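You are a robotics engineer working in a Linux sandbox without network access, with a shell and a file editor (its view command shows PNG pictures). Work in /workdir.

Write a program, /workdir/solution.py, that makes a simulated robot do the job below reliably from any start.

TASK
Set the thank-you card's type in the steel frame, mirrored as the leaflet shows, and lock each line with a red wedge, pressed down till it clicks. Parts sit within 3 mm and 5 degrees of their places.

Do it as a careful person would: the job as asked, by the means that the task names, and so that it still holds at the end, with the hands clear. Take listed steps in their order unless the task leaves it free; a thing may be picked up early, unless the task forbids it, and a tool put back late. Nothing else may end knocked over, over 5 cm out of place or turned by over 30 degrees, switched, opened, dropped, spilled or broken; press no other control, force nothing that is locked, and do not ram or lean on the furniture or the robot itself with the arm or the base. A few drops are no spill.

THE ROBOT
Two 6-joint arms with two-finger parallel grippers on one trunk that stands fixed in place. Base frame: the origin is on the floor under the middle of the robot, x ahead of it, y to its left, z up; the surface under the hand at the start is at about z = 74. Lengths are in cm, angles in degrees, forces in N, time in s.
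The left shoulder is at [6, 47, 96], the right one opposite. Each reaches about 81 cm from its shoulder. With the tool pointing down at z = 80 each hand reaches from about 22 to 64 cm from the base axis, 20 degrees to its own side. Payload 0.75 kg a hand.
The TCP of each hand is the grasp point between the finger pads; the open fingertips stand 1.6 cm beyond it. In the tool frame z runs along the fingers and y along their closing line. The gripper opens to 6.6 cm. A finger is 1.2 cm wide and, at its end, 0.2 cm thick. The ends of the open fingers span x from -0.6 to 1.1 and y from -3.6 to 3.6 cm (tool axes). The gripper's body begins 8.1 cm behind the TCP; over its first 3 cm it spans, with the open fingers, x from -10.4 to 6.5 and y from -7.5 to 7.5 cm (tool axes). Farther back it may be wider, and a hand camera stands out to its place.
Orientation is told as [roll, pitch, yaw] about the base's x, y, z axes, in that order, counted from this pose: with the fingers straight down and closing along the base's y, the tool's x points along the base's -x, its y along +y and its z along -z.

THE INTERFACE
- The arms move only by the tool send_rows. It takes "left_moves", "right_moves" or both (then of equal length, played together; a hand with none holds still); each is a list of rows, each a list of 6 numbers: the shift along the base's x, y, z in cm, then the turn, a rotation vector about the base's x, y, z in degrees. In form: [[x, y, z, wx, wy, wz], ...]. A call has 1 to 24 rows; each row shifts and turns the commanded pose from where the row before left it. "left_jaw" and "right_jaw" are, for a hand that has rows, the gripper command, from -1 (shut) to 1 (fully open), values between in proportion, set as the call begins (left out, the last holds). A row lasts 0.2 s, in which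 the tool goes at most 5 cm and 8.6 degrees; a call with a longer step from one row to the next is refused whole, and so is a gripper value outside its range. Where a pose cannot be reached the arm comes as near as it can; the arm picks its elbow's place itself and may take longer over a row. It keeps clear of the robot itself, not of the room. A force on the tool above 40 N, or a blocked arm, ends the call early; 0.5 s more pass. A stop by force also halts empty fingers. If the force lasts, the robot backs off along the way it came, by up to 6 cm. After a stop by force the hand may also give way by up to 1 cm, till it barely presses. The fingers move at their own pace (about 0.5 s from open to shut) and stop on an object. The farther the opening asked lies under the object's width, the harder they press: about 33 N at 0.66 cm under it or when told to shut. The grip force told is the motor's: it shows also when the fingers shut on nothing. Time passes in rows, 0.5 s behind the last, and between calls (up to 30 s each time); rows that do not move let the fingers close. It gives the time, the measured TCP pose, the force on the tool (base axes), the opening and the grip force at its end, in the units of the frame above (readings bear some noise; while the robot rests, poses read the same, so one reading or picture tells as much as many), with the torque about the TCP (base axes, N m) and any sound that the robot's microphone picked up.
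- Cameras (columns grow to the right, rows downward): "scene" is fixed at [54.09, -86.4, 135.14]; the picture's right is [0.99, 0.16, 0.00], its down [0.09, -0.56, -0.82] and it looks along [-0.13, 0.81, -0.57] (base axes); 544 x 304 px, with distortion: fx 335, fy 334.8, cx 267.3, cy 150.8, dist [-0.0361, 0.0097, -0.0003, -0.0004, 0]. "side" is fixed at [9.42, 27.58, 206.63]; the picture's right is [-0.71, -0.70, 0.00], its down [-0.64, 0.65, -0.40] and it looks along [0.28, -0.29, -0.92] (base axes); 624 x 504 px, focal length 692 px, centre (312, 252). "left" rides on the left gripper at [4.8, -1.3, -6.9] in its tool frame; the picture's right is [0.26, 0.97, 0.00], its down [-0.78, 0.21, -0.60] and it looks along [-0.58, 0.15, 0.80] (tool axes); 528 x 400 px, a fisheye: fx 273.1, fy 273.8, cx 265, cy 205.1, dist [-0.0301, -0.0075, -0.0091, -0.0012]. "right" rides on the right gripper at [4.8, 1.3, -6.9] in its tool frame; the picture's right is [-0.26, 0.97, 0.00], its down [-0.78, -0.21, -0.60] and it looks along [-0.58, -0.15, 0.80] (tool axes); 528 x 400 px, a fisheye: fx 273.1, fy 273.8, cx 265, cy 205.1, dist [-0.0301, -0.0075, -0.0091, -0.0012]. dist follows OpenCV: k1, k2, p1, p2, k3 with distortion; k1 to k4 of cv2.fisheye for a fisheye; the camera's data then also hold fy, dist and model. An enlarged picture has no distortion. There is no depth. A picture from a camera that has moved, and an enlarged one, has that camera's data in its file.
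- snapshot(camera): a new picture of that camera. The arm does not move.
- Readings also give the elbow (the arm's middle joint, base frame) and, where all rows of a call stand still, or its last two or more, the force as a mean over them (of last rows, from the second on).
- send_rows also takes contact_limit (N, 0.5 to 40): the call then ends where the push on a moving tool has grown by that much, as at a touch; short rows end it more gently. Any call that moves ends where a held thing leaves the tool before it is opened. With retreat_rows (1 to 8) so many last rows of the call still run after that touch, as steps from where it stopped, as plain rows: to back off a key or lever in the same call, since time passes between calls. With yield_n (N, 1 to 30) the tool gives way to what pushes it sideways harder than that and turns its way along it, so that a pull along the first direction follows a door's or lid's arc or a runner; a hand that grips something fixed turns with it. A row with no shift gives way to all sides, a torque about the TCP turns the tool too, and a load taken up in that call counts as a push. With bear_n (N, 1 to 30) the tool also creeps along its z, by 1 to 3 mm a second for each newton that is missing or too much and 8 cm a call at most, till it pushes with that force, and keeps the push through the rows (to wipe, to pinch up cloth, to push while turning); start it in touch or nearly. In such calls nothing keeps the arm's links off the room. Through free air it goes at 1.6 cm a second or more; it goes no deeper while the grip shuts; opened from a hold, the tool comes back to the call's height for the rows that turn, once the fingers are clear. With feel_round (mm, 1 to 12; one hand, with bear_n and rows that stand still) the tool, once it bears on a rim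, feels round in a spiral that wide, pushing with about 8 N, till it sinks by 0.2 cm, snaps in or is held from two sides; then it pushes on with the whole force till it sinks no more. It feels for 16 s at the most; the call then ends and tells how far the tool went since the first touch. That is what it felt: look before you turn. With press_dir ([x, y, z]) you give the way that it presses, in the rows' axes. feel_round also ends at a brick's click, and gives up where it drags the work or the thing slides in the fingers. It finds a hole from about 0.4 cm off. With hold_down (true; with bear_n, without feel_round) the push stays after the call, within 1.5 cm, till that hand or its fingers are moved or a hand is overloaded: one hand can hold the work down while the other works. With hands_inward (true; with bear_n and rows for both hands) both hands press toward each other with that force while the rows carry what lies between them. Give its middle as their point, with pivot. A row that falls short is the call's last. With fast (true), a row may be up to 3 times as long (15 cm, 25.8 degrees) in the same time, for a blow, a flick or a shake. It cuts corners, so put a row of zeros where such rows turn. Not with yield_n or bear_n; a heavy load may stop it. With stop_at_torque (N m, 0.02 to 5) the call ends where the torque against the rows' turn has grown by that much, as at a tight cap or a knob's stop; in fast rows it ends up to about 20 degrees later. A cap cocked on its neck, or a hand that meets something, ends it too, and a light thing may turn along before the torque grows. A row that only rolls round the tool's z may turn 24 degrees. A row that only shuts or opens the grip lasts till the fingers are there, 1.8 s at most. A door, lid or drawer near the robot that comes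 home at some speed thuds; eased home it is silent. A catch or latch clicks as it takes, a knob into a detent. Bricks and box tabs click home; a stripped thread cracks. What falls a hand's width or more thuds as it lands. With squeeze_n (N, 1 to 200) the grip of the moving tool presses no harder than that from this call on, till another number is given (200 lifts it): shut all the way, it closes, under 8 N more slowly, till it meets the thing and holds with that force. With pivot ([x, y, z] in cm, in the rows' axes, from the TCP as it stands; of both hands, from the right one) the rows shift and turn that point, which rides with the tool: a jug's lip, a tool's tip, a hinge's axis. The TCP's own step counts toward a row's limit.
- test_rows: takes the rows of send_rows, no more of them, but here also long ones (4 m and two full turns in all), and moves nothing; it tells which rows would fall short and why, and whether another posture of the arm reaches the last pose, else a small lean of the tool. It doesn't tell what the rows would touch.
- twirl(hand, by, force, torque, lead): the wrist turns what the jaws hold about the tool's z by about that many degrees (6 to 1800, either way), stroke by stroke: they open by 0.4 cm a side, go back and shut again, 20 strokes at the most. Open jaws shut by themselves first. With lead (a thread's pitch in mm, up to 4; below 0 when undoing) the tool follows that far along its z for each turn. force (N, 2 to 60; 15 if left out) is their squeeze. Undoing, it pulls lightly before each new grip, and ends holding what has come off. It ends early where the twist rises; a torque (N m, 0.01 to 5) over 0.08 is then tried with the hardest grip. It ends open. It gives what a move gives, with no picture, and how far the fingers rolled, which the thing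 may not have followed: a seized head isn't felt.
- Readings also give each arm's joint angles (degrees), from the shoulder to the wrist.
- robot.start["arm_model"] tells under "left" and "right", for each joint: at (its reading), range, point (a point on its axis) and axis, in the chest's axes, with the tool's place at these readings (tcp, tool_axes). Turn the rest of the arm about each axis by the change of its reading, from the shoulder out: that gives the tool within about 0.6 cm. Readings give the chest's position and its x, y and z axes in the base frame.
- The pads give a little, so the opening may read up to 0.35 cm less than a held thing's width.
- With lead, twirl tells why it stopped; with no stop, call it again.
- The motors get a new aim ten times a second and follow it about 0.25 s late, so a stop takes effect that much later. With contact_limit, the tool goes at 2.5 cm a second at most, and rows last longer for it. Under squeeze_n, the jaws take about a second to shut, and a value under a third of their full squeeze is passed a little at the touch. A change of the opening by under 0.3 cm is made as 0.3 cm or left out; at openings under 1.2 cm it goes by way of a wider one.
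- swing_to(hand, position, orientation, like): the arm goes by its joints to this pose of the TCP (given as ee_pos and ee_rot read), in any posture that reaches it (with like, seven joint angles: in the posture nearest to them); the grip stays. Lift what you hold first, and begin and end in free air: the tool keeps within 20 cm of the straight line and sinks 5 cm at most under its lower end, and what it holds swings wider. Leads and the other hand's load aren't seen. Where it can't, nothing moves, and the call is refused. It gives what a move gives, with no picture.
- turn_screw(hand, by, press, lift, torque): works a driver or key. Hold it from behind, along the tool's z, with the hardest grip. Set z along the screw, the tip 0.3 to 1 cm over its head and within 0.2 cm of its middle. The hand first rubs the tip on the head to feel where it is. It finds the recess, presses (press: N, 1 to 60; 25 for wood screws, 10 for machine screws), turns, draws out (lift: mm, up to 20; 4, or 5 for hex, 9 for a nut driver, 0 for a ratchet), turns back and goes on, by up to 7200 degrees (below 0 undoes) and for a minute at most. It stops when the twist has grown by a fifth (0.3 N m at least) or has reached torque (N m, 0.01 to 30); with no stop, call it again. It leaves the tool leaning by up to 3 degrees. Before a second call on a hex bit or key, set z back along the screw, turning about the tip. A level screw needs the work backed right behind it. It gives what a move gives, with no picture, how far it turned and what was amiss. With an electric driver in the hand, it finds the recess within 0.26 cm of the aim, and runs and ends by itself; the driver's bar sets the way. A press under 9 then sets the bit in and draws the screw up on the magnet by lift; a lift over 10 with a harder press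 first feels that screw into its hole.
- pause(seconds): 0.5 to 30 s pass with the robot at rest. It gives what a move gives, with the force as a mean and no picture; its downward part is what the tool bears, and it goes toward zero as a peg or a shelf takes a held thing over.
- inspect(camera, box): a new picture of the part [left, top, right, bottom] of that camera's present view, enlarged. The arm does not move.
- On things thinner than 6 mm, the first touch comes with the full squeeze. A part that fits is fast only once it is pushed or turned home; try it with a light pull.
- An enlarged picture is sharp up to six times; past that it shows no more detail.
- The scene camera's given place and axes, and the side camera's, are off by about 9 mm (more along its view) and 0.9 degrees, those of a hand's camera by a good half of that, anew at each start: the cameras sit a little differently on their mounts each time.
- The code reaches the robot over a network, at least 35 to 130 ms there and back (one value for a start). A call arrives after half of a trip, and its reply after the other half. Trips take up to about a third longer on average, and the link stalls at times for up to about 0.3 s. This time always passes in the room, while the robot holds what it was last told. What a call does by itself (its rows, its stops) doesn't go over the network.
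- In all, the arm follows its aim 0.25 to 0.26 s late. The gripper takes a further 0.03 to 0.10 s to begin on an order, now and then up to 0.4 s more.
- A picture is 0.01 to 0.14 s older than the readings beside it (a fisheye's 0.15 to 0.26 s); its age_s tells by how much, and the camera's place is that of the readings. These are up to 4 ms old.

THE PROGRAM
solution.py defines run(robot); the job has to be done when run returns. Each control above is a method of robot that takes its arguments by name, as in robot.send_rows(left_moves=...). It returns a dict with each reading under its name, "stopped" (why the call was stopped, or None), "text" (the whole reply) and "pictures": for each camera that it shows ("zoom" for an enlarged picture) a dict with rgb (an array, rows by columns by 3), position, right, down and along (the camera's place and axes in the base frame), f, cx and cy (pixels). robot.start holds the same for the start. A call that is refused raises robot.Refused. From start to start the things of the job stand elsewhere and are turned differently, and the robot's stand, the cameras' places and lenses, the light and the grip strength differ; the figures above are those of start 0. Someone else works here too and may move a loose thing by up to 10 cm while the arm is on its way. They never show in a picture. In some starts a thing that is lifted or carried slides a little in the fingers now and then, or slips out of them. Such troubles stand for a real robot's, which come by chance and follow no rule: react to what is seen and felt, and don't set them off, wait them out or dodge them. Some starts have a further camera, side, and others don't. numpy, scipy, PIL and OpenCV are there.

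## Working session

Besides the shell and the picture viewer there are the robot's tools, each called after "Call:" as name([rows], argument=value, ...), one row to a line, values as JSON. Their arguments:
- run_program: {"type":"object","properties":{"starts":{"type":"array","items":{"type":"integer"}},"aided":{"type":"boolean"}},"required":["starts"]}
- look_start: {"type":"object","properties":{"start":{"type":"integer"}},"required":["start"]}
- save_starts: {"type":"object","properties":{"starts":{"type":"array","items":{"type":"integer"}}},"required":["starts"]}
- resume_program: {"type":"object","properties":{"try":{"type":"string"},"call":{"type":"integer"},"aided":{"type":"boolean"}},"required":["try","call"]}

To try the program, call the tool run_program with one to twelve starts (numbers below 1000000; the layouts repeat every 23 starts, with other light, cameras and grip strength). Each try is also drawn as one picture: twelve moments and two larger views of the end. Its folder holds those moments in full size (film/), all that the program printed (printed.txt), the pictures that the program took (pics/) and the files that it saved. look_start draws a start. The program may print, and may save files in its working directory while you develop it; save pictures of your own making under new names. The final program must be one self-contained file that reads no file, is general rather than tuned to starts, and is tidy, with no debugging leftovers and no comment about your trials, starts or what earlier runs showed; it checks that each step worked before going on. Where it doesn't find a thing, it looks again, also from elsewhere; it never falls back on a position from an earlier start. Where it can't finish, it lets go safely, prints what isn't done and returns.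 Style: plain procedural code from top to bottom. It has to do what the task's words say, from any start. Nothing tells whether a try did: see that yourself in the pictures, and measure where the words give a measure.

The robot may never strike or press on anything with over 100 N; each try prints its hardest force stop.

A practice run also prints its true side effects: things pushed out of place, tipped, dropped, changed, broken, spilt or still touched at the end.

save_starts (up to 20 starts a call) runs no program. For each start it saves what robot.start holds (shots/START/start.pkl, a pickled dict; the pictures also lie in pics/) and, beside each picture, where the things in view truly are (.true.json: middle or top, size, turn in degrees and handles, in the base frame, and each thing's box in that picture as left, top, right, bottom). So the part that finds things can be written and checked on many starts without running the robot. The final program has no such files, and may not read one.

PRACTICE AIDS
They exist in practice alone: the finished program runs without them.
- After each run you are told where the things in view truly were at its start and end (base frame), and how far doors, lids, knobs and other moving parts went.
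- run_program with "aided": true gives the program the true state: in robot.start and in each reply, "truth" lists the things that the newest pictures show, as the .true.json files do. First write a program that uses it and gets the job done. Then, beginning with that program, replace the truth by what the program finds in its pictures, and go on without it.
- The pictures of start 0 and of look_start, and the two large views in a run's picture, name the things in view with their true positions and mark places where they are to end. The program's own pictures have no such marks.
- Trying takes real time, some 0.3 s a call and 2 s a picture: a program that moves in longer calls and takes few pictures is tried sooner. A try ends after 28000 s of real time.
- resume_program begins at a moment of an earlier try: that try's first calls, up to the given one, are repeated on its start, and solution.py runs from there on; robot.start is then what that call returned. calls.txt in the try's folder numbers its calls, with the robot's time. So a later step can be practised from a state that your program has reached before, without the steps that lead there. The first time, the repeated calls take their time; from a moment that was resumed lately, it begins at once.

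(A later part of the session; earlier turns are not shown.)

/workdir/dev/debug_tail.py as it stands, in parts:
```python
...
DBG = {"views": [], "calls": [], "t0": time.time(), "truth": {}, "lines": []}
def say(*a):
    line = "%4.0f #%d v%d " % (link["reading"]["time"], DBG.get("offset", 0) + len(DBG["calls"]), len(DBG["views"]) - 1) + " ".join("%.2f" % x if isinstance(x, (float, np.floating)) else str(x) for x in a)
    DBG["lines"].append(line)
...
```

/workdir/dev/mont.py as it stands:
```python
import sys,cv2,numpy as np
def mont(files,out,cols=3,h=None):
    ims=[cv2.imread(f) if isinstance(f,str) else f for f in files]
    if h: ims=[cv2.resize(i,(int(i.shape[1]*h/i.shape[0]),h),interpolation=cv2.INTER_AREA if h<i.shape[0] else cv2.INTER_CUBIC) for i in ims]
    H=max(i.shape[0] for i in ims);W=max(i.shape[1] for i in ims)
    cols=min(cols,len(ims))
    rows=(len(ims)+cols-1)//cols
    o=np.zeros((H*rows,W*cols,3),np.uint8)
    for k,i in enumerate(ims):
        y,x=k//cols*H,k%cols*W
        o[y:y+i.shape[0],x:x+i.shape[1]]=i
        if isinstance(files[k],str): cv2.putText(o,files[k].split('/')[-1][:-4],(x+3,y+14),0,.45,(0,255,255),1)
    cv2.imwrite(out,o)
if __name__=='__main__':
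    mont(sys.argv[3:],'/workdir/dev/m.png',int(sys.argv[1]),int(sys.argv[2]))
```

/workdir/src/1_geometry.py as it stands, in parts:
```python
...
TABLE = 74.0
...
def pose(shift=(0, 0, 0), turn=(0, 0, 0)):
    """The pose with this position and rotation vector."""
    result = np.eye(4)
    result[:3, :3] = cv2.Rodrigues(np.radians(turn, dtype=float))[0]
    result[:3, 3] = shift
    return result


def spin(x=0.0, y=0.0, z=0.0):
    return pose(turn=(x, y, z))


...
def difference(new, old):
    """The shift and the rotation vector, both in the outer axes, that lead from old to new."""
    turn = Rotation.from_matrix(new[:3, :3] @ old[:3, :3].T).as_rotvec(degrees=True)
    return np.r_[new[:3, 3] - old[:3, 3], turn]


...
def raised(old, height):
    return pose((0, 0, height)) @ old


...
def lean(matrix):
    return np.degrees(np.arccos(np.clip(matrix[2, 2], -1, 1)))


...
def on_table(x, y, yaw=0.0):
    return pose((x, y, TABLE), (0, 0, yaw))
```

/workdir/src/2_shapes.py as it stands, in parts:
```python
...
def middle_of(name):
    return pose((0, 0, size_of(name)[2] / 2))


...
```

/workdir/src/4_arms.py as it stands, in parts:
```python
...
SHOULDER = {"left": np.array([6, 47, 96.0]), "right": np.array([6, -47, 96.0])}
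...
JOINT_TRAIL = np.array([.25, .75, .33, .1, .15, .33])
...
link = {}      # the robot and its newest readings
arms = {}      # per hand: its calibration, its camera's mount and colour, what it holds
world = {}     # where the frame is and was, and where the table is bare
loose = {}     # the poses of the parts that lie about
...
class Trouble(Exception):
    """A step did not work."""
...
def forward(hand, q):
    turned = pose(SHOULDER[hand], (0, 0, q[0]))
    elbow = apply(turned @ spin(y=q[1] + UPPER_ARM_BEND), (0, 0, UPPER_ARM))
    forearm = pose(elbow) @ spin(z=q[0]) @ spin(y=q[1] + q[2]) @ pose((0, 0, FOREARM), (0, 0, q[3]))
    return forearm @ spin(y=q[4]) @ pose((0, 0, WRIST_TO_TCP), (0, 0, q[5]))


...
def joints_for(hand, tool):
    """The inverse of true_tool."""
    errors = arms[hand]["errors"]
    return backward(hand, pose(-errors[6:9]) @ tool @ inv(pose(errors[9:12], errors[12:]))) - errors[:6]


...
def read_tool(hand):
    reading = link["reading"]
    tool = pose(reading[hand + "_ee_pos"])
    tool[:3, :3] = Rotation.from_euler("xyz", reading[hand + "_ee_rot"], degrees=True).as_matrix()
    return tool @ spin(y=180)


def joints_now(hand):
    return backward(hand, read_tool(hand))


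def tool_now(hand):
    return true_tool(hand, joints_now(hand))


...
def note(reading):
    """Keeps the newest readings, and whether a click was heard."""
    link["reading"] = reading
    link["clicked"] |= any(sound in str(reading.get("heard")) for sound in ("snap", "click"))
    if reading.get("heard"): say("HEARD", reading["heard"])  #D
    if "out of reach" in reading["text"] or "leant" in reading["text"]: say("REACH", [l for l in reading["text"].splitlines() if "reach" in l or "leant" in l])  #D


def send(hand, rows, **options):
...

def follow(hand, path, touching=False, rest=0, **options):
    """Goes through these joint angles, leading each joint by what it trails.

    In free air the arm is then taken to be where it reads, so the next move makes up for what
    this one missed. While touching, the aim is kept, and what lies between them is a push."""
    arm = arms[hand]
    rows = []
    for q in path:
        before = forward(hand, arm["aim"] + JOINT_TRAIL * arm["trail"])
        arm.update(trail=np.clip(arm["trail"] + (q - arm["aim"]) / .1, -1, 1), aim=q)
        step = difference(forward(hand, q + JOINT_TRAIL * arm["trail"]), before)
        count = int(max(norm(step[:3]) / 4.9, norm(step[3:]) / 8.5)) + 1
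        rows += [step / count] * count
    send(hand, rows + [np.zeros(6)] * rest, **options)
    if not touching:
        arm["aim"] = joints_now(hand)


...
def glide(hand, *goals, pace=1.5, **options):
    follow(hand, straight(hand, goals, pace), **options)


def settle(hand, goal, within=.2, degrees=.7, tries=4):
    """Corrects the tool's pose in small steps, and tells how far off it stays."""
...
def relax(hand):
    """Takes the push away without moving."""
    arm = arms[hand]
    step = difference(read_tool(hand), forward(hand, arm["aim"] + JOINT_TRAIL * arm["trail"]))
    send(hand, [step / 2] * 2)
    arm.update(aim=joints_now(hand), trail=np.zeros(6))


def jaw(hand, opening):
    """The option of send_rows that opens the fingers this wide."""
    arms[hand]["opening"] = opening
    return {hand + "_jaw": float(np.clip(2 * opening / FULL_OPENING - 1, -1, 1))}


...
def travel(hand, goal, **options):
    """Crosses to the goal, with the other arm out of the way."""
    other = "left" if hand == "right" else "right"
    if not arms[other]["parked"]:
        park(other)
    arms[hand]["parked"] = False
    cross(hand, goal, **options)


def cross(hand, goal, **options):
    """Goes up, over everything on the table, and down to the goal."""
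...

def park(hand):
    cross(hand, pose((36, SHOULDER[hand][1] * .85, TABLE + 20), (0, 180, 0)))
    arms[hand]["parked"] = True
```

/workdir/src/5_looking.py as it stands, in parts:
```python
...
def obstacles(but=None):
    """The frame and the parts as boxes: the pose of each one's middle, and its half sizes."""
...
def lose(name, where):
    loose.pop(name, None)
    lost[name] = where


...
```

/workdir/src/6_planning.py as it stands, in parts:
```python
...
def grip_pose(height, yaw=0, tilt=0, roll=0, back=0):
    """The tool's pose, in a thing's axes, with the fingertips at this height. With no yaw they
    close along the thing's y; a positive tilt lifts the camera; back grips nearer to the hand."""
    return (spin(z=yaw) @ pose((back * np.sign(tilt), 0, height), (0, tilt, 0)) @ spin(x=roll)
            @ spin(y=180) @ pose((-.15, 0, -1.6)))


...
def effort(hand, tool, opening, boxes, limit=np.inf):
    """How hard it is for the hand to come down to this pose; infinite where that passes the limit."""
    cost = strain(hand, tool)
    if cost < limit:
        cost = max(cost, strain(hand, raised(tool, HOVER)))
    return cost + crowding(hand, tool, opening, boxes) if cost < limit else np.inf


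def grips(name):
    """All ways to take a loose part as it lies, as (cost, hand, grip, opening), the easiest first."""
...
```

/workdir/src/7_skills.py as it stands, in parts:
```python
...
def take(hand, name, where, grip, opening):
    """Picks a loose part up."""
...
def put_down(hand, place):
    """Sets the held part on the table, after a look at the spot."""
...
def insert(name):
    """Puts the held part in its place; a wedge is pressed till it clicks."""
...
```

```bash
cd /workdir; cat src/7_skills.py src/8_run.py
```

```text
# ------------------------------------------------------------------------------ handling parts


def sight(hand, name, where):
    """Finds the part anew from right above where it should be."""
    view = look(hand)
    flat = norm(difference(where, laid(name, where))[2:] * (4, 1, 1, 1)) < 4
    guesses = around(where, (0, .7, -.7), (0, .7, -.7), (0,), (0,), (0,), (0, 20, -20))
    doubt = (1, 1, .4, .3, .3, 10) if flat else (1, 1, .4, 3, 3, 6)
    seen, share = best_fit(view, shape_seen(view, name, where), guesses, doubt, reaches=(12, 9, 6, 4, 3, 2, 2))
    note_fit(view, name, seen, share)  #D
    say("take", name, share, difference(seen, where))  #D
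    if share < (.7 if flat else .5):
        lose(name, where)
        scan(view)
        raise Trouble(f"{name} is not where it was")
    loose[name] = seen
    scan(view)
    if name not in loose or distance(loose[name], seen) > 1.5:
        raise Trouble(f"another part lies where {name} was")
    if name not in SYMMETRIC and norm(difference(loose[name], seen)[3:]) > 90:
        raise Trouble(f"{name} lies the other way round")
    loose[name] = seen
    return seen


def take(hand, name, where, grip, opening):
    """Picks a loose part up."""
    travel(hand, raised(where @ grip, HOVER), **jaw(hand, opening))
    for _ in range(2):
        before, where = where, sight(hand, name, where)
        if distance(where, before) > .5 and effort(hand, where @ grip, opening, obstacles(name)) == np.inf:
            raise Trouble(f"{name} needs another grip")
        if distance(where, before) < 1:
            break
        glide(hand, raised(where @ grip, HOVER))
    goal = where @ grip
    glide(hand, raised(goal, 1.8), raised(goal, 1.6), pace=1, rest=1)
    settle(hand, raised(goal, 1.6), .3, 2, 2)
    glide(hand, raised(goal, .1), pace=.6, rest=1)
    miss = settle(hand, goal, .2, 2, 3)
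    say("at grip", difference(tool_now(hand), goal))  #D
    if miss > .5:
        raise Trouble(f"the fingers did not get down beside {name}")
    grip = inv(tool_now(hand)) @ where
    if not 1.7 < shut(hand) < opening - .6:
        raise Trouble(f"the fingers missed {name}")
    say("shut", opening_now(hand), opening)  #D
    arms[hand]["held"] = name, grip
    del loose[name]


def held_pose(hand):
    return tool_now(hand) @ arms[hand]["held"][1]


def tool_for(hand, where):
    """The tool's pose that puts the held part there."""
    return where @ inv(arms[hand]["held"][1])


def put_down(hand, place):
    """Sets the held part on the table, after a look at the spot."""
    name = arms[hand]["held"][0]
    travel(hand, tool_for(hand, raised(place, HOVER)))
    view = look(hand)
    with suppress(Trouble):
        measure_held(view)
    scan(view)
    goal = tool_for(hand, place)
    if gap_to(obstacles(), body(name, place)).min() > .8:
        glide(hand, raised(goal, .9), rest=1)
        glide(hand, raised(goal, -.6), pace=.4, touching=True)
    say("put", difference(tool_now(hand), goal))  #D
    if difference(tool_now(hand), goal)[2] > 1.1:
        world["bare"][norm(GRID - place[:2, 3], axis=2) < 3] = False
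        raise Trouble(f"there is no room for {name} on that spot")
    where = laid(name, held_pose(hand))
    let_go(hand)
    if lean(place @ underside(name, place)) > 5:
        lose(name, where)
    else:
        loose[name] = where


def raking_pose(hand, name, where):
    """The tool's pose with the fingertips on the part's top, as near to its middle as they get."""
    middle = (where @ middle_of(name))[:2, 3]
    top = pose((*middle, body(name, where @ pose((0, 0, .1)))[:, 2].max()), (0, 0, bearing_from(hand, middle)))
    for back in np.arange(-.3, 1.5, .2):
        tool = top @ grip_pose(.4, 0, -55, 0, back)
        inside = gap_to([(where @ middle_of(name), size_of(name) / 2)], apply(top, [(-back - .3, 0, -1)])) < -.2
        if inside and strain(hand, tool) < np.inf:
            return tool
    raise Trouble(f"no hand can reach {name}")


def rake(name):
    """Draws a part nearer that lies too far away for a grip. It may topple on the way."""
    where = loose[name]
    hand = min(arms, key=lambda hand: norm(where[:3, 3] - SHOULDER[hand]))
    travel(hand, raised(raking_pose(hand, name, where), HOVER), **jaw(hand, FULL_OPENING))
    where = sight(hand, name, where)
    tool = raking_pose(hand, name, where)
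    glide(hand, raised(tool, 1), raised(tool, .8), pace=.7, rest=2, **jaw(hand, 1.2))
    settle(hand, raised(tool, .8), .2, 2, 3)
    way = spin(z=bearing_from(hand, where[:2, 3]))[:3, 0]
    glide(hand, raised(tool, -.6), pace=.3, rest=1, touching=True)
    say("rake on", difference(tool_now(hand), tool), link["reading"][hand + "_contact_force"])  #D
    glide(hand, pose(-4.5 * way) @ raised(tool, -.6), pace=.4, touching=True)
    say("rake off", difference(tool_now(hand), tool), link["reading"][hand + "_contact_force"])  #D
    lose(name, where)
    let_go(hand)


def move_part(name):
    where = locate(name)
    if not grips(name):
        return rake(name)
    hand, grip, opening, place = plan_move(name)
    take(hand, name, where, grip, opening)
    put_down(hand, place)


def fetch(name):
    """Gets the part into the right hand, held as it has to be for setting it."""
    for _ in range(7):
        where = min(facings(name, locate(name)), key=lambda where: setting_effort(name, where, obstacles(name)))
        if setting_effort(name, where, obstacles(name)) < 2.5:
            return take("right", name, where, setting_grip(name), SETTING_OPENING)
        move_part(name)
    raise Trouble(f"{name} could not be brought within reach")


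# ------------------------------------------------------------------------------ setting type


def slot_pose(place, along, across, up, roll=0):
    """The right tool's pose that holds its part this far from its place."""
    return tool_for("right", place @ pose((along, across, up), (roll, 0, 0)))


def close_up(place, *rest):
    """Slides the held part along the line till it meets the part before it."""
    along = .35
    for _ in range(2):
        glide("right", slot_pose(place, along, *rest), pace=.25, touching=True)
        short = -(inv(place) @ held_pose("right"))[0, 3]
        report("slid", place)  #D
        if short < .06:
            break
        along += min(short + .1, .4)


def lower_in(place, wedge):
    """The part goes in rolled a little, so that its near edge dips into the slot and the slot's
    wall guides it. A block is closed up once it is down, a wedge before."""
    ready = slot_pose(place, -.8, .3, 1.45, 5)
    glide("right", slot_pose(place, -.8, .3, 3.2), raised(ready, .5), ready, pace=.8, rest=1)
    settle("right", ready, .15, .5, 5)
    report("ready", place)  #D
    along, dip = (0, .4) if wedge else (-.8, .7)
    if wedge:
        close_up(place, .3, 1.35, 5)
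    glide("right", slot_pose(place, along, .3, dip, 5), pace=.25, touching=True)
    report("down", place)  #D
    glide("right", slot_pose(place, along, -.3, dip - .1, 5), pace=.15, touching=True)
    report("wall", place)  #D
    glide("right", slot_pose(place, along, -.2, .2, 2), slot_pose(place, along, 0, -.25), pace=.2, touching=True)
    report("floor", place)  #D
    if not wedge:
        close_up(place, 0, -.25)
        bear("right", tool_now("right"), (0, 0, -5))
        report("borne", place)  #D
    relax("right")


def press_till_click():
    """Presses the held wedge down harder and harder."""
    tool = tool_now("right")
    with suppress(Trouble):
        for force in range(12, 37, 4):
            if not link["clicked"]:
                bear("right", tool, (0, 0, -force))
                say("press", force, difference(tool_now("right"), tool), link["reading"]["right_contact_force"], link["clicked"])  #D
    relax("right")


def insert(name):
    """Puts the held part in its place; a wedge is pressed till it clicks."""
    wedge, link["clicked"] = name in WEDGES, False
    for _ in range(3):
        travel("right", slot_pose(world["frame"] @ place_of(name), 2, 0, 3.8))
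        view = look("right")
        measure_held(view)
        lower_in(measure_frame(view) @ place_of(name), wedge)
        view = look("right")
        where = measure_held(view)
        off = inv(measure_frame(view) @ place_of(name)) @ where
        say("IN", name, difference(off, np.eye(4)), link["clicked"])  #D
        down = off[2, 3] < (.75 if wedge else .55) and abs(off[1, 3]) < .25 and lean(off) < 6
        if down and wedge:
            press_till_click()
        if link["clicked"] if wedge else down:
            return
        glide("right", raised(tool_now("right"), 3.2), pace=.5)
    raise Trouble(f"{name} does not go into its place")


def set_part(name):
    """Fetches a part, sets it, and checks that it stays."""
    checkpoint()  #D
    if name in seated:
        return
    for other in [other for other in loose if other != name and on_frame(loose[other])]:
        move_part(other)
    fetch(name)
    insert(name)
    seated[name] = place_of(name)
    let_go("right")
    if name not in WEDGES:
        view = look("right")
        if not sits_well(view, measure_frame(view), name, .6) and misplaced([name], .6):
            lose(name, world["frame"] @ seated.pop(name))
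            raise Trouble(f"{name} did not stay in its place")


# ------------------------------------------------------------------------------ moving the frame


def shove(goal, contact, push, lift=0):
    """With the hand on the frame at this pose in its axes, slides the frame to the goal."""
    way = goal[:3, 3] - world["frame"][:3, 3]
    way /= norm(way)
    path, force = straight("right", [goal @ contact], .7), push * way + (0, 0, lift)
    try:
        follow("right", [bearing_on("right", q, min(k / 3, 1) * force) for k, q in enumerate(path, 1)], touching=True)
    finally:
        say("shove", difference(tool_now("right"), goal @ contact), link["reading"]["right_contact_force"])  #D
        world["frame"] = pose((tool_now("right") - goal @ contact)[:3, 3] @ way * way) @ goal
    relax("right")


def draw_frame(goal):
    """Pinches the frame's near rail, where the line of its way crosses, and draws it to the goal."""
    way, y = apply(inv(world["frame"]), goal[:3, 3]), RAIL / 2 - FRAME_DEPTH / 2
    contact = pose((np.clip(way[0] / min(way[1], -.1) * y, -5, 5), y, 0)) @ grip_pose(FLOOR + .35, 0, 15)
    before = world["frame"]
    travel("right", raised(before @ contact, 3), **jaw("right", 3.6))
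    tool = measure_frame(look("right")) @ contact
    if distance(world["frame"], before) > 1.5:
        raise Trouble("the frame has moved")
    glide("right", raised(tool, .2), pace=.8, rest=1)
    if settle("right", tool, .2, 2, 3) > .6 or not 1 < shut("right") < 2.2:
        raise Trouble("the fingers missed the frame's rail")
    say("rail", opening_now("right"))  #D
    shove(pose(goal[:3, 3] * (1, 1, 0) + world["frame"][:3, 3] * (0, 0, 1), (0, 0, heading(goal))), contact, 10.5)
    let_go("right")


def dock_frame():
    """Clears the frame's way, and draws it to where the right hand reaches all of it."""
    for _ in range(15):
        checkpoint()  #D
        if not in_lane(world["dock"], 2):
            look_at_frame()
            say("docked?", difference(world["frame"], world["dock"]))  #D
            if distance(world["frame"], world["dock"]) < 1.5 and abs(heading(inv(world["dock"]) @ world["frame"])) < 8:
                return
        blocking = in_lane(world["dock"], 2)
        if blocking:
            move_part(blocking[0])
        else:
            draw_frame(world["dock"])
    raise Trouble("the frame could not be drawn within reach")


def push_frame(axis, length):
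    """Pushes the frame along one of its axes, with the open fingertips against the middle of a side."""
    way = np.sign(length) * np.eye(3)[axis]
    goal = world["frame"] @ pose(abs(length) * way)
    yaw = np.degrees(np.arctan2(way[1], way[0]))
    side = pose(-((FRAME_LENGTH, FRAME_DEPTH)[axis] / 2 + .55) * way)
    contact = side @ (grip_pose(.65, yaw, -20) if axis else grip_pose(.65, yaw + 180, 15))
    before = world["frame"] @ pose(-way) @ contact
    cost = effort("right", before, FULL_OPENING, obstacles()) + strain("right", goal @ contact)
    if in_lane(goal, .5) or cost == np.inf:
        return
    travel("right", raised(before, HOVER), **jaw("right", FULL_OPENING))
    glide("right", raised(before, .2), pace=.8, rest=1)
    settle("right", before, .25, 2, 3)
    glide("right", world["frame"] @ contact, pace=.5, touching=True)
    shove(goal, contact, 13, 4)
    glide("right", pose(-world["frame"][:3, :3] @ way) @ tool_now("right"))
    look_at_frame()


def return_frame():
    """Pushes the frame back to about where it stood."""
    look_at_frame()
    for axis in (0, 1, 0, 1):
        length = apply(inv(world["frame"]), world["home"][:3, 3])[axis]
        if distance(world["frame"], world["home"]) > 3 and (-length, length)[axis] > 1.2:
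            push_frame(axis, length - axis)
    say("home", difference(world["frame"], world["home"]))  #D


# ------------------------------------------------------------------------------ the whole job


def put_aside(hand):
    """Sets the held part on the nearest free spot that the hand reaches."""
    name, grip = arms[hand]["held"]
    where, boxes = held_pose(hand), obstacles()
    places = [(effort(hand, place @ inv(grip), arms[hand]["opening"], boxes) + distance(place, where) / 20, place)
              for _, place in handy_places(name, where, free_spots(name))]
    cost, place = min(places, key=lambda entry: entry[0], default=(np.inf, None))
    if cost == np.inf:
        raise Trouble(f"there is no spot for {name}")
    put_down(hand, place)


def free_hand(hand):
    """Leaves the hand empty and clear of things, whatever it was doing."""
    note(link["robot"].pause(seconds=1))
    relax(hand)
    if arms[hand]["held"]:
        name = arms[hand]["held"][0]
        if opening_now(hand) < 1.5:
            say("LOST", name, held_pose(hand)[:3, 3])  #D
            lose(name, held_pose(hand))
        elif name in WEDGES and link["clicked"] and distance(held_pose(hand), world["frame"] @ place_of(name)) < 1.5:
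            seated[name] = place_of(name)
        elif name not in seated:
            return put_aside(hand)
    let_go(hand)


def recover():
    for hand in arms:
        for _ in range(4):
            if not arms[hand]["parked"]:
                try:
                    free_hand(hand)
                    break
                except Trouble as trouble:
                    say("TROUBLE in recover", trouble)  #D
                    print(f"While freeing the {hand} hand: {trouble}.")


def persist(step, *arguments):
    """Tries a step till it works, and tells whether it did."""
    for _ in range(6):
        try:
            step(*arguments)
            return True
        except Trouble as trouble:
            say("TROUBLE", step.__name__, arguments, trouble)  #D
            print(f"Trouble: {trouble}.")
            recover()
    return False


def get_ready():
    """Learns the cameras and the arms, and finds the frame and the parts."""
    for hand in arms:
        find_mount(hand)
    calibrate()
    search(list(WIDTH), world["frame"])
    check_truth()  #D
    world.update(home=world["frame"], dock=dock_pose())
    say("dock", world["dock"][:2, 3])  #D


def set_line(blocks):
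    """Sets a line's blocks in their order and checks them; from a misplaced one on, it begins again."""
    for name in blocks:
        if not persist(set_part, name):
            return
    wrong = misplaced(blocks, .7)
    if wrong:
        for name in blocks[blocks.index(wrong[0]):]:
            loose[name] = world["frame"] @ seated.pop(name)
        raise Trouble(f"{wrong[0]} is not in its place")


def check_result():
    world["amiss"] = misplaced(list(seated), .3)


def set_type():
    """Draws the frame near, sets both lines, locks them, and puts the frame back."""
    if persist(dock_frame):
        for *blocks, _ in LINES.values():
            persist(set_line, blocks)
        for *blocks, wedge in LINES.values():
            if all(name in seated for name in blocks):
                persist(set_part, wedge)
    checkpoint()  #D
    persist(return_frame)
    persist(check_result)


def run(robot):
    for record in (arms, world, loose, lost, seated):
        record.clear()
    link.update(robot=robot, reading=robot.start, clicked=False)
    world.update(bare=np.zeros(GRID.shape[:2], bool), seen=np.zeros(GRID.shape[:2], bool), amiss=[])
    for hand in SHOULDER:
        meet_arm(hand)
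    if persist(get_ready):
        set_type()
    for hand in arms:
        persist(park, hand)
    undone = [name for line in LINES.values() for name in line if name not in seated or name in world["amiss"]]
    print("Not done: " + ", ".join(undone) + "." if undone else "The type is set and both lines are locked.")
```

```bash
cd /workdir; cat dev/t_far.py; echo ------; cat dev/x_far.py; echo ------; cat dev/build.py; ls runs | tail -30; ls runs/025_start107 | head -40
```

```text
exec(open('/workdir/dev/lib.py').read())
for h in SHOULDER: arms[h]={'errors':np.zeros(15),'held':None}
world['frame']=on_table(40,-60,-90)
for name in ('wedge 2','K'):
    for yaw in range(0,180,20):
        row=[]
        for r in np.arange(72,77.6,.5):
            loose.clear();loose[name]=on_table(6+r*np.cos(np.radians(-33)),47+r*np.sin(np.radians(-33)),yaw-33)
            t=time.time();g=grips(name);t=time.time()-t
            row.append('%5.1f'%g[0][0] if g else '    -')
        print(name,'%4d'%yaw,*row,'%.2fs'%t)
------
# test only: pushes parts out to the edge of the reach before they are fetched
_fetch = fetch
FAR = {"done": set(), "rng": np.random.default_rng(1)}
def fetch(name):
    if name not in FAR["done"]:
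        FAR["done"].add(name)
        locate(name)
        best = None
        for cost, hand, grip, opening in grips(name):
            b = {"left": -30.5, "right": 13}[hand]
            for yaw in FAR["rng"].permutation(np.arange(0, 360, 15)):
                place = on_table(*(SHOULDER[hand][:2] + 69 * spin(z=b)[:2, 0]), yaw)
                c = cost + effort(hand, place @ grip, opening, obstacles(name))
                if c < 5: best = hand, grip, opening, place, b; break
            if best: break
        if best:
            hand, grip, opening, place, b = best
            take(hand, name, loose[name], grip, opening); put_down(hand, place)
            at = lambda r: pose((*(SHOULDER[hand][:2] + r * spin(z=b)[:2, 0]), TABLE), (0, 0, b)) @ grip_pose(1.3, 0, -52)
            travel(hand, raised(at(65), 3), **jaw(hand, 1.4))
            glide(hand, at(65), pace=.7, rest=1); settle(hand, at(65))
            end = FAR["rng"].uniform(73.2, 74.5)
            glide(hand, at(end), pace=.6, rest=1); settle(hand, at(end))
            glide(hand, at(end - 2), raised(at(end - 2), 5))
            say("PUSHED", name, hand, end)
            lose(name, pose((*(SHOULDER[hand][:2] + (end + 1.7) * spin(z=b)[:2, 0]), TABLE)))
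    _fetch(name)
_locate = locate
def locate(name):
    had = name in loose
    where = _locate(name)
    if not had:
        c = (where @ middle_of(name))[:3, 3]
        ts = sorted(DBG["seen"] or [], key=lambda t: norm(t["centre"] - c))
        if ts: say("FOUND", name, c, "r", min(norm(c[:2] - s[:2]) for s in SHOULDER.values()), "lean", lean(where), "truth", ts[0]["name"], ts[0]["centre"], ts[0].get("tilt"))
    return where
------
import glob,sys,base64,os
s=''.join(open(f).read() for f in sorted(glob.glob('/workdir/src/[0-9]*.py')))
if 'final' in sys.argv: s=''.join(l for l in s.splitlines(True) if not l.rstrip().endswith('#D'))
else:
    s+=open('/workdir/dev/debug_tail.py').read()
    for extra in sys.argv[1:]:
        if extra.endswith('.z'):
            n=int(os.path.basename(extra)[6:-2])
            s+='''
def _run(robot):
    import zlib, base64
    a, w, l, s, lo, r = pickle.loads(zlib.decompress(base64.b64decode(%r)))
    arms.update(a); world.update(w); loose.update(l); seated.update(s); lost.update(lo); DBG["offset"] = %d
    link.update(robot=robot, reading=r, clicked=False)
    if seated: globals()['dock_frame'] = lambda: None
    set_type()
    for hand in arms: park(hand)
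    print(list(seated), world['amiss'])
'''%(base64.b64encode(open(extra,'rb').read()).decode(),n)
        else: s+='\n'+open(extra).read()
compile(s,'solution','exec');open('/workdir/solution.py','w').write(s);print(len(s.splitlines()),'lines')
017_start13
017_start17
017_start2
017_start21
017_start3
017_start4
018_start0
019_start12
019_start15
019_start17
019_start6
020_start10
020_start11
020_start16
020_start7
021_start18
021_start19
021_start20
021_start22
022_start101
022_start102
022_start103
022_start104
022_start105
022_start106
022_start107
022_start108
023_start107
024_start107
025_start107
calls.txt
film
film.png
log.pkl
log.txt
pics
printed.txt
solution.py
state_1093.z
state_1126.z
state_114.z
state_129.z
state_132.z
state_1366.z
state_1432.z
state_1453.z
state_1468.z
state_1483.z
state_1498.z
state_1513.z
state_440.z
state_723.z
state_905.z
```

```bash
cd /workdir; python3 dev/t_far.py; cat dev/lib.py | head -30; cat dev/debug_tail.py; grep -v REACH runs/024_start107/log.txt | tail -60
```

```text
wedge 2    0   2.1   2.3   2.6   2.8   3.0   3.9   5.3   6.2     -     -     -     - 0.17s
wedge 2   20   2.7   2.9   3.2   4.1   4.7   5.6   6.6   7.2     -     -     -     - 0.17s
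wedge 2   40   4.6   4.9   5.9   6.1   6.5   8.2   8.4     -     -     -     -     - 0.17s
wedge 2   60   4.1   4.3   4.5   4.8   5.7   6.7   7.7   8.6   9.2     -     -     - 0.16s
wedge 2   80   2.3   2.5   2.7   2.9   3.8   4.1   5.0   6.0   6.6   9.5     -     - 0.16s
wedge 2  100   2.3   2.5   2.7   2.9   3.8   4.1   5.0   6.0   6.6   9.5     -     - 0.17s
wedge 2  120   4.1   4.3   4.5   4.8   5.7   6.7   7.7   8.6   9.2     -     -     - 0.17s
wedge 2  140   4.6   4.9   5.9   6.1   6.5   8.2   8.4     -     -     -     -     - 0.18s
wedge 2  160   2.7   2.9   3.2   4.1   4.7   5.6   6.6   7.2     -     -     -     - 0.17s
K    0   2.2   2.5   2.7   2.9   3.2   4.0   5.4   7.1   7.3     -     -     - 0.20s
K   20   2.8   3.0   3.9   4.6   5.1   5.7   6.8   7.7     -     -     -     - 0.20s
K   40   4.8   5.7   6.0   6.2   7.7   8.2   9.0     -     -     -     -     - 0.20s
K   60   4.2   4.4   4.7   5.0   5.9   7.1   7.9   9.8     -     -     -     - 0.19s
K   80   2.4   2.6   2.8   3.1   3.9   5.0   5.6   6.6     -     -     -     - 0.20s
K  100   2.4   2.6   2.8   3.1   3.9   5.0   5.6   6.6     -     -     -     - 0.21s
K  120   4.2   4.4   4.7   5.0   5.9   7.1   7.9   9.8     -     -     -     - 0.20s
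K  140   4.8   5.7   6.0   6.2   7.7   8.2  10.1     -     -     -     -     - 0.21s
K  160   2.8   3.0   3.9   4.6   5.1   5.7   6.8   8.4     -     -     -     - 0.21s
import glob,pickle,sys,time,json
sys.path.insert(0,'/workdir/dev')
from mont import mont
for _f in sorted(glob.glob('/workdir/src/[0-9]*.py')): exec(compile(open(_f).read(),_f,'exec'))
np.set_printoptions(precision=2,suppress=True,linewidth=200)
def draw(view,items,z=2,crop=None):
    im=cv2.resize(np.uint8(np.clip(view['rgb'],0,255))[...,::-1],None,fx=z,fy=z,interpolation=cv2.INTER_CUBIC)
    for it in items:
        shape,where=it[:2];hidden=it[2] if len(it)>2 else view['hidden']
        rows,P,uv,n,g=outline(view,shape,where,hidden)
        if len(rows):
            off,st=nearest_edges(view,uv,n,shape[rows,12].astype(int),2)
            for u,o,s in zip(uv,off,st): cv2.circle(im,tuple(np.round(((u+.5)*z-.5)*8).astype(int)),8,(0,255,255) if abs(o)<1.1 and s>5 else (255,0,255),-1,cv2.LINE_AA,3)
    return im if crop is None else im[int(crop[1]*z):int(crop[3]*z),int(crop[0]*z):int(crop[2]*z)]
def load(run):
    run=sorted(glob.glob('/workdir/runs/%s*'%run.rstrip('/')))[0]
    return pickle.load(open(run+'/log.pkl','rb'))
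def getview(d):
    hand=d['hand'];arms.setdefault(hand,{})['colour']=d['colour']
    pic=dict(d,rgb=cv2.imdecode(d['png'],1))
    v=prepare(hand,pic,d['camera']);v['rim']=v['hidden'].copy()
    for side in (-1,1):
        c=dict(v,camera=d['mount']);v['hidden']|=cover(c,[finger_corners(d['opening'],side,z) for z in (1.6,-5.5)])
    return v
def overlay(d,z=3,pad=25,only=None):
    v=getview(d);items=[];pts=[]
    for name,where,share,hid in d['fits']:
        if only and name not in only: continue
        sh=d.get('shape',FRAME_SHAPE) if name=='frame' else SHAPES[name]
        items.append((sh,where,np.unpackbits(hid).reshape(v['hidden'].shape)>0));pts.append(pixels(v,apply(where,sh[:,:3])))


import pickle, time, traceback
np.set_printoptions(precision=2, suppress=True, linewidth=200)
DBG = {"views": [], "calls": [], "t0": time.time(), "truth": {}, "lines": []}
def say(*a):
    line = "%4.0f #%d v%d " % (link["reading"]["time"], DBG.get("offset", 0) + len(DBG["calls"]), len(DBG["views"]) - 1) + " ".join("%.2f" % x if isinstance(x, (float, np.floating)) else str(x) for x in a)
    DBG["lines"].append(line)
def note_view(view):
    view["index"] = len(DBG["views"])
    d = {k: view[k] for k in ("f", "fy", "cx", "cy", "dist", "camera", "tool", "joints", "hand")}
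    d.update(png=cv2.imencode(".png", DBG["pic"])[1], colour=arms[view["hand"]]["colour"], mount=arms[view["hand"]]["mount"], opening=opening_now(view["hand"]), held=arms[view["hand"]]["held"], fits=[], truth=DBG.get("seen"), call=len(DBG["calls"]),
             loose=dict(loose), seated=dict(seated), frame=world.get("frame"))
    DBG["views"].append(d)
def note_fit(view, name, where, share, hidden=None, shape=None):
    if shape is not None: DBG["views"][view["index"]]["shape"] = np.float32(shape)
    DBG["views"][view["index"]]["fits"].append((name, where, share, np.packbits(view["hidden"] if hidden is None else hidden)))
def report(tag, place):
    say("  ", tag, difference(inv(place) @ held_pose("right"), np.eye(4)), link["reading"]["right_contact_force"])
def check_truth():
    for n, p in loose.items():
        t = DBG["truth"].get(n.lower())
        say("  part", n, p[:3, 3], heading(p), "" if t is None else (p[:2, 3] - t["centre"][:2], t["yaw"]))
class Spy:
    def __init__(self, robot): self.robot = robot; self.start = robot.start; self.Refused = robot.Refused
    def __getattr__(self, name):
        def call(**kw):
            r = getattr(self.robot, name)(**kw)
            if name == "snapshot":
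                DBG["pic"] = r["pictures"][kw["camera"]]["rgb"]; DBG["seen"] = r.get("truth")
                try:
                    for t in (r.get("truth") or []): DBG["truth"][t["name"].replace("letter ", "").replace(" block", "")] = t
                except Exception: pass
            DBG["calls"].append((name, kw, {k: v for k, v in r.items() if k not in ("pictures", "truth", "arm_model")}, {h: (a["aim"], a["trail"]) for h, a in arms.items()}))
            return r
        return call
_run = run
def run(robot):
    try: _run(Spy(robot))
    except Exception: DBG["lines"].append(traceback.format_exc()); print(traceback.format_exc()[-600:])
    finally:
        open("log.txt", "w").write("\n".join(DBG["lines"]) + "\n")
        pickle.dump({k: DBG[k] for k in ("views", "calls")}, open("log.pkl", "wb"))
        print("calls", len(DBG["calls"]), "views", len(DBG["views"]), "real %.0f" % (time.time() - DBG["t0"]), "sim", link["reading"]["time"], "troubles", sum("TROUBLE" in l for l in DBG["lines"]))
def checkpoint():
    import zlib
    n = DBG.get("offset", 0) + len(DBG["calls"])
    if n != DBG.get("last_cp"):
        DBG["last_cp"] = n
        open("state_%d.z" % n, "wb").write(zlib.compress(pickle.dumps((arms, world, loose, seated, lost, {k: v for k, v in link["reading"].items() if k not in ("pictures", "arm_model", "truth")}))))
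        say("checkpoint", n)
 811 #513 v2 sits U 0.95 [-0.    0.03 -0.03 -0.01 -0.01  0.22]
 811 #513 v2 sits heart 0.90 [-0.09 -0.04 -0.02 -0.01 -0.06 -0.02]
 811 #513 v2 checkpoint 513
 819 #517 v3 take wedge 2 0.95 [ 0.03  0.1   0.11 -0.02 -0.    0.43]
 822 #519 v3 rake on [-0.04 -0.16  0.1  -0.53 -0.23 -0.16] [-17.1, 8.6, 5.5]
 825 #520 v3 rake off [-3.59  2.56 -0.04  0.09 -0.44  0.14] [12.2, -2.5, -10.2]
 851 #535 v7 EXAMINED wedge 2 0.95 [69.16  5.13 73.96] [ 0.03 -0.01  1.  ] -5.24
 858 #538 v8 take wedge 2 0.90 [ 0.04  0.09  0.03  0.01 -0.01  3.43]
 862 #541 v8 rake on [ 0.15  0.04  0.17 -0.1  -0.49  0.26] [-16.6, 11.5, 6.4]
 865 #542 v8 rake off [-3.5   2.47  0.08  0.25 -0.41  0.04] [14.9, -4.1, -8.3]
 892 #557 v12 EXAMINED wedge 2 0.95 [69.15  5.12 73.99] [ 0.03 -0.01  1.  ] -5.27
 898 #560 v13 take wedge 2 0.92 [ 0.04  0.12 -0.01 -0.   -0.    0.09]
 902 #562 v13 rake on [ 0.02 -0.11  0.16 -0.39 -0.31  0.09] [-14.9, 9.6, 6.9]
 905 #563 v13 rake off [-3.73  2.54 -0.29  0.24  0.09  0.17] [13.9, -4.4, -8.0]
 933 #581 v18 EXAMINED wedge 2 0.89 [68.94  5.03 75.09] [-0.92  0.38  0.01] -22.54
 933 #581 v18 plan wedge 2 5.40 left grip 0.00 55.31 to [31.15 -7.75] 60.00 12.00 22.00
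 943 #584 v19 take wedge 2 0.93 [ 0.15  0.33  0.17  0.   -0.01  0.71]
 949 #589 v19 at grip [-0.07 -0.02 -0.09  0.33 -0.02 -0.2 ]
 950 #590 v19 shut 3.44 5.10
 956 #593 v20 held wedge 2 0.83 [ 0.04 -0.03  0.11 -0.5   2.86  1.27]
 959 #595 v20 put [ 0.22 -0.05  0.07 -0.61 -0.07  0.3 ]
 998 #614 v25 EXAMINED wedge 2 0.92 [31.4  -7.44 73.77] [ 0.01 -0.02  1.  ] -119.24
1010 #618 v26 take wedge 2 0.99 [ 0.08 -0.13  0.49 -0.   -0.01  0.11]
1013 #620 v26 at grip [-0.04 -0.16  0.03 -0.45  0.07 -0.23]
1015 #621 v26 shut 3.44 5.00
1024 #625 v27 held wedge 2 0.93 [ 0.04 -0.1  -0.16 -0.1  -0.03  0.22]
1024 #625 v27 frame 0.82 [ 0.16  0.01  0.25  0.45 -0.03  0.13]
1030 #629 v27    ready [-0.72  0.23  1.53  4.86 -0.14  0.03] [-0.3, -0.8, 0.7]
1031 #630 v27    slid [ 0.13  0.33  1.23  5.09 -0.04  0.43] [9.2, 7.7, -5.9]
1033 #631 v27    down [ 0.    0.38  0.53  5.18  0.26 -0.1 ] [-6.7, -6.0, 5.3]
1034 #632 v27    wall [-0.01 -0.04  0.36  5.26 -0.01  0.28] [9.7, 5.4, -5.1]
1036 #633 v27    floor [ 0.03 -0.03 -0.1  -0.03  0.03 -0.11] [-10.7, -7.7, 5.3]
1039 #636 v28 held wedge 2 0.88 [ 0.04  0.03 -0.07 -0.   -0.03 -0.18]
1039 #636 v28 frame 0.60 [ 0.01 -0.05 -0.03  0.41 -0.11 -0.01]
1039 #636 v28 IN wedge 2 [-0.02  0.03  0.04 -0.03  0.13  0.06] False
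1040 #637 v28 press 12 [-0.01 -0.04 -0.06  0.09 -0.17  0.22] [3.6, 3.1, 14.2] False
1041 #638 v28 HEARD snap
1041 #638 v28 press 16 [-0.03 -0.06 -0.12 -0.   -0.17  0.12] [3.2, 3.1, 17.2] True
1046 #642 v28 checkpoint 642
1051 #645 v29 frame 0.83 [-0.16  0.08 -0.25  0.12  0.   -0.09]
1060 #650 v29 shove [ 0.85 -1.43  0.26 -0.11 -0.3  -1.75] [-10.5, -17.2, 4.3]
1070 #656 v30 frame 0.81 [ 0.07  0.45 -0.05  0.08  0.08 -1.77]
1077 #660 v30 shove [-0.08  0.63  0.49  0.15 -0.46  0.97] [-20.3, -6.7, 2.6]
1083 #665 v31 frame 0.83 [-0.15  0.18 -0.02  0.12  0.05  1.19]
1083 #665 v31 home [-1.27 -0.92  0.01  0.    0.   -0.03]
1086 #668 v32 frame 0.83 [ 0.   -0.04  0.    0.17  0.06 -0.02]
1086 #668 v32 sits T 0.86 [ 0.06 -0.16 -0.07  0.02  0.02 -0.05]
1086 #668 v32 sits H 0.93 [ 0.02 -0.02 -0.07 -0.02  0.02 -0.01]
1086 #668 v32 sits A 0.92 [-0.01 -0.06 -0.05 -0.01 -0.02  0.1 ]
1086 #668 v32 sits N 0.90 [-0.06 -0.04 -0.06 -0.03 -0.02 -0.17]
1086 #668 v32 sits K 0.95 [-0.08 -0.03 -0.    0.01 -0.06  0.23]
1086 #668 v32 sits flower 0.87 [ 0.05 -0.02  0.02  0.    0.01  0.24]
1086 #668 v32 sits Y 0.95 [ 0.02 -0.01 -0.02 -0.01  0.01  0.11]
1086 #668 v32 sits O 0.98 [ 0.    0.02 -0.13 -0.09 -0.03 -0.02]
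1086 #668 v32 sits U 0.96 [-0.01  0.03 -0.03 -0.02 -0.01 -0.01]
1086 #668 v32 sits heart 0.92 [-0.07 -0.07 -0.03 -0.01 -0.05  0.06]
1086 #668 v32 sits wedge 1 0.00 [ 0. -0.  0. -0.  0. -0.]
1086 #668 v32 sits wedge 2 1.00 [-0.21 -0.12  0.08  0.02 -0.09  0.02]
1091 #671 v33 frame 0.80 [-0.08 -0.03  0.16  0.25  0.16  0.36]
1091 #671 v33 sits wedge 1 0.99 [-0.2   0.02  0.05 -0.02 -0.09 -0.07]
```

```bash
cd /workdir; cat > dev/sub.py <<'E'
def sub(f, old, new):
    f = '/workdir/src/' + f
    s = open(f).read()
    assert s.count(old) == 1, (s.count(old), old)
    open(f, 'w').write(s.replace(old, new))
E
python3 - <<'E'
import sys; sys.path.insert(0,'dev')
from sub import sub
sub('4_arms.py','''def follow(hand, path,''','''def rows_between(new, old):
    step = difference(new, old)
    count = int(max(norm(step[:3]) / 4.9, norm(step[3:]) / 8.5)) + 1
    return [step / count] * count


def follow(hand, path,''')
sub('4_arms.py','''        step = difference(forward(hand, q + JOINT_TRAIL * arm["trail"]), before)
        count = int(max(norm(step[:3]) / 4.9, norm(step[3:]) / 8.5)) + 1
        rows += [step / count] * count
''','''        rows += rows_between(forward(hand, q + JOINT_TRAIL * arm["trail"]), before)
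''')
sub('4_arms.py','''    step = difference(read_tool(hand), forward(hand, arm["aim"] + JOINT_TRAIL * arm["trail"]))
    send(hand, [step / 2] * 2)
''','''    rows = rows_between(read_tool(hand), forward(hand, arm["aim"] + JOINT_TRAIL * arm["trail"]))
    send(hand, [row / 2 for row in rows] * 2)
''')
sub('4_arms.py','''        park(other)
    arms[hand]["parked"] = False
''','''        park(other)
    if turned_over(hand):
        park(hand)
    arms[hand]["parked"] = False
''')
sub('4_arms.py','''def park(hand):
    cross(hand, pose((36, SHOULDER[hand][1] * .85, TABLE + 20), (0, 180, 0)))
    arms[hand]["parked"] = True
''','''def turned_over(hand):
    """Whether the wrist has slipped into its mirrored posture, for which its errors are not known."""
    return link["reading"][hand + "_joint angles"][5] < 0


def park(hand):
    """Takes the arm aside, and there brings its wrist back to the usual posture."""
    cross(hand, pose((36, SHOULDER[hand][1] * .85, TABLE + 20), (0, 180, 0)))
    if turned_over(hand):
        here = {"position": link["reading"][hand + "_ee_pos"], "orientation": link["reading"][hand + "_ee_rot"]}
        with suppress(link["robot"].Refused):
            note(link["robot"].swing_to(hand=hand, like=np.insert(joints_now(hand), 2, 0).tolist(), **here))
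        say("UNFLIP", link["reading"][hand + "_joint angles"], link["reading"]["text"][:300])  #D
        arms[hand].update(aim=joints_now(hand), trail=np.zeros(6))
    arms[hand]["parked"] = True
''')
sub('7_skills.py','''    glide(hand, raised(tool, -.6), pace=.3, rest=1, touching=True)
    say("rake on", difference(tool_now(hand), tool), link["reading"][hand + "_contact_force"])  #D
    glide(hand, pose(-4.5 * way) @ raised(tool, -.6), pace=.4, touching=True)
''','''    glide(hand, tool, pace=.3, rest=1, touching=True)
    say("rake on", difference(tool_now(hand), tool), link["reading"][hand + "_contact_force"])  #D
    glide(hand, *(pose(-length * way) @ raised(tool, -.9) for length in (.6, 4)), pace=.3, touching=True)
''')
sub('7_skills.py','''    settle("right", before, .25, 2, 3)
    glide("right", world["frame"] @ contact''','''    if settle("right", before, .25, 2, 3) > .6:
        raise Trouble("the fingers did not get down beside the frame")
    glide("right", world["frame"] @ contact''')
E
cat > dev/x_far.py <<'E'
# test only: pushes parts out to the edge of the reach before they are fetched
_fetch = fetch
FAR = {"done": set(), "rng": np.random.default_rng(1)}
def fetch(name):
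    if name not in FAR["done"]:
        FAR["done"].add(name)
        locate(name)
        best = None
        for cost, hand, grip, opening in grips(name):
            b = {"left": -30.5, "right": 13}[hand]
            for yaw in FAR["rng"].permutation(np.arange(0, 360, 15)):
                place = on_table(*(SHOULDER[hand][:2] + 69 * spin(z=b)[:2, 0]), yaw)
                c = cost + effort(hand, place @ grip, opening, obstacles(name))
                if c < 5: best = hand, grip, opening, place, b; break
            if best: break
        if best:
            hand, grip, opening, place, b = best
            take(hand, name, loose[name], grip, opening); put_down(hand, place)
            def at(r):
                for tilt in range(-56, 0):
                    tool = pose((*(SHOULDER[hand][:2] + r * spin(z=b)[:2, 0]), TABLE), (0, 0, b)) @ grip_pose(1.5, 0, tilt)
                    q = joints_for(hand, tool)
                    if abs(q[3]) < 60 and q[4] > 14: return tool
            travel(hand, raised(at(65), 3), **jaw(hand, 1.4))
            glide(hand, at(65), pace=.7, rest=1); settle(hand, at(65))
            end = FAR["rng"].uniform(73.3, 74.6)
            glide(hand, *(at(r) for r in np.linspace(66, end, 8)), pace=.6, rest=1); settle(hand, at(end))
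            glide(hand, at(end - 2), raised(at(end - 2), 5))
            say("PUSHED", name, hand, end, link["reading"][hand + "_joint angles"])
            lose(name, pose((*(SHOULDER[hand][:2] + (end + 1.7) * spin(z=b)[:2, 0]), TABLE)))
    _fetch(name)
_locate = locate
def locate(name):
    had = name in loose
    where = _locate(name)
    if not had:
        c = (where @ middle_of(name))[:3, 3]
        ts = sorted(DBG["seen"] or [], key=lambda t: norm(t["centre"] - c))
        if ts: say("FOUND", name, c, "r", min(norm(c[:2] - s[:2]) for s in SHOULDER.values()), "lean", lean(where), "truth", ts[0]["name"], ts[0]["centre"], ts[0].get("tilt"))
    return where
E
python3 - <<'E'
import pickle,zlib,glob
for f in sorted(glob.glob('/workdir/runs/025_start107/state_*.z'),key=lambda f:int(f.split('_')[-1][:-2])):
    a,w,l,s,lo,r=pickle.loads(zlib.decompress(open(f,'rb').read()))
    print(f[-14:],r['left_joint angles'],r['right_joint angles'],list(s),list(lo))
E
python3 dev/build.py runs/022_start107/state_503.z
```

```text
07/state_114.z [12.2, -5.1, 0.0, 117.0, -0.3, 68.6, 14.2] [32.0, 20.5, 0.0, 94.5, 3.0, 56.7, 24.3] [] []
07/state_129.z [12.2, -5.2, 0.0, 117.0, -0.2, 68.6, 14.2] [40.4, 25.8, 0.0, 104.0, 1.0, 51.8, 132.9] [] []
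07/state_132.z [12.2, -5.2, 0.0, 117.0, -0.2, 68.6, 14.2] [32.5, 20.5, 0.0, 94.8, 3.1, 56.6, 24.9] [] []
07/state_440.z [14.5, -34.4, 0.0, 142.8, 0.8, 62.4, -3.0] [18.8, 4.7, 0.0, 116.7, -174.9, -48.3, 175.0] [] ['T']
07/state_723.z [15.0, -35.2, 0.0, 142.8, 1.1, 62.9, -2.9] [18.9, 5.2, 0.0, 115.6, -174.9, -48.8, 175.0] [] ['T']
07/state_905.z [12.2, -2.3, 0.0, 117.6, -0.3, 67.6, 14.8] [12.3, 48.9, 0.0, 67.7, -173.5, -7.8, 173.5] [] ['T']
7/state_1093.z [12.2, -2.3, 0.0, 117.6, -0.3, 67.6, 14.8] [12.6, 55.6, 0.0, 68.2, -162.2, -0.3, 163.0] [] ['T']
7/state_1126.z [12.2, -2.3, 0.0, 117.6, -0.3, 67.6, 14.8] [45.9, -12.0, 0.0, 128.8, -174.7, -52.1, 175.6] [] ['T']
7/state_1366.z [15.1, -35.4, 0.0, 142.8, 0.9, 63.2, -2.6] [52.2, 12.1, 0.0, 108.6, -174.9, -50.4, 175.6] [] ['T']
7/state_1432.z [71.1, 55.5, 0.0, 60.7, 131.0, -50.9, -92.7] [51.9, 12.0, 0.0, 108.7, -174.9, -50.5, 175.5] [] ['T', 'flower']
7/state_1453.z [17.8, -0.1, 0.0, 112.1, 175.3, -68.5, -157.8] [50.6, 28.2, 0.0, 90.0, -175.1, -61.3, 105.3] [] ['T', 'flower']
7/state_1468.z [17.8, -0.2, 0.0, 112.2, 175.3, -68.5, -157.8] [50.0, 29.5, 0.0, 86.0, -175.1, -60.6, 83.7] [] ['T', 'flower']
7/state_1483.z [17.7, -0.3, 0.0, 112.2, 175.4, -68.5, -157.9] [49.6, 29.3, 0.0, 88.0, -175.0, -56.9, 72.7] [] ['T', 'flower']
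7/state_1498.z [17.7, -0.3, 0.0, 112.2, 175.4, -68.5, -157.9] [49.3, 29.1, 0.0, 89.8, -175.0, -53.0, 65.8] [] ['T', 'flower']
7/state_1513.z [17.7, -0.4, 0.0, 112.2, 175.4, -68.5, -157.9] [49.2, 28.8, 0.0, 91.3, -174.9, -49.6, 62.2] [] ['T', 'flower']
1737 lines
```

Call:
resume_program(try="022_start107", call=503)

```text
start 107: the program ran to its end; ended at 1026 s after 130 calls; force stops 0; side effects: none; picture: runs/026_start107/film.png
truly, at the start (base frame, cm): letter t block middle [54.0, -31.5, 75.2], turned -51.0 degrees; letter h block middle [36.3, -1.1, 75.2], turned 86.0 degrees; letter a block middle [56.1, -49.8, 75.2], turned -118.0 degrees; letter n block middle [37.8, 11.2, 75.2], turned 32.0 degrees; letter k block middle [63.3, -32.5, 75.2], turned -82.0 degrees; flower block middle [61.8, 8.2, 75.2], turned 166.0 degrees; letter y block middle [44.7, -0.4, 75.2], turned 98.0 degrees; letter o block middle [44.5, -41.1, 75.2], turned -77.0 degrees; letter u block middle [53.1, 2.1, 75.2], turned -104.0 degrees; heart block middle [43.6, -34.1, 75.2], turned -63.0 degrees; locking wedge middle [38.2, -20.3, 75.4], turned -73.0 degrees; locking wedge middle [62.9, 1.3, 75.4], turned -6.0 degrees; letter e block middle [56.5, 16.5, 75.2], turned 82.0 degrees; printing frame middle [54.5, -15.0, 74.8], turned -90.0 degrees; letter l block middle [56.5, -39.0, 75.2], turned -85.0 degrees
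truly, at the end (base frame, cm): letter t block middle [54.2, -22.3, 75.8], turned -89.0 degrees; letter h block middle [54.2, -19.5, 75.8], turned 91.0 degrees; letter a block middle [54.2, -16.4, 75.8], turned -89.0 degrees; letter n block middle [54.1, -13.4, 75.8], turned 91.0 degrees; letter k block middle [54.1, -10.6, 75.8], turned -89.0 degrees; flower block middle [48.6, -22.1, 75.8], turned -89.0 degrees; letter y block middle [48.5, -19.2, 75.8], turned -89.0 degrees; letter o block middle [48.5, -16.4, 75.8], turned 91.0 degrees; letter u block middle [48.5, -13.6, 75.8], turned -89.0 degrees; heart block middle [48.5, -10.7, 75.8], turned -89.0 degrees; locking wedge middle [54.1, -7.9, 76.0], turned 91.0 degrees; locking wedge middle [48.4, -8.0, 76.0], turned -90.0 degrees; letter l block middle [56.5, -39.0, 75.2], turned -85.0 degrees; paper pad middle [59.0, 39.0, 74.6], turned -95.0 degrees; printing frame middle [52.9, -15.2, 74.8], turned -89.0 degrees; letter e block middle [56.5, 16.5, 75.2], turned 82.0 degrees
['T', 'H', 'A', 'N', 'K', 'flower', 'Y', 'O', 'U', 'heart', 'wedge 1', 'wedge 2'] []
calls 130 views 24 real 188 sim 1026.0 troubles 0
```

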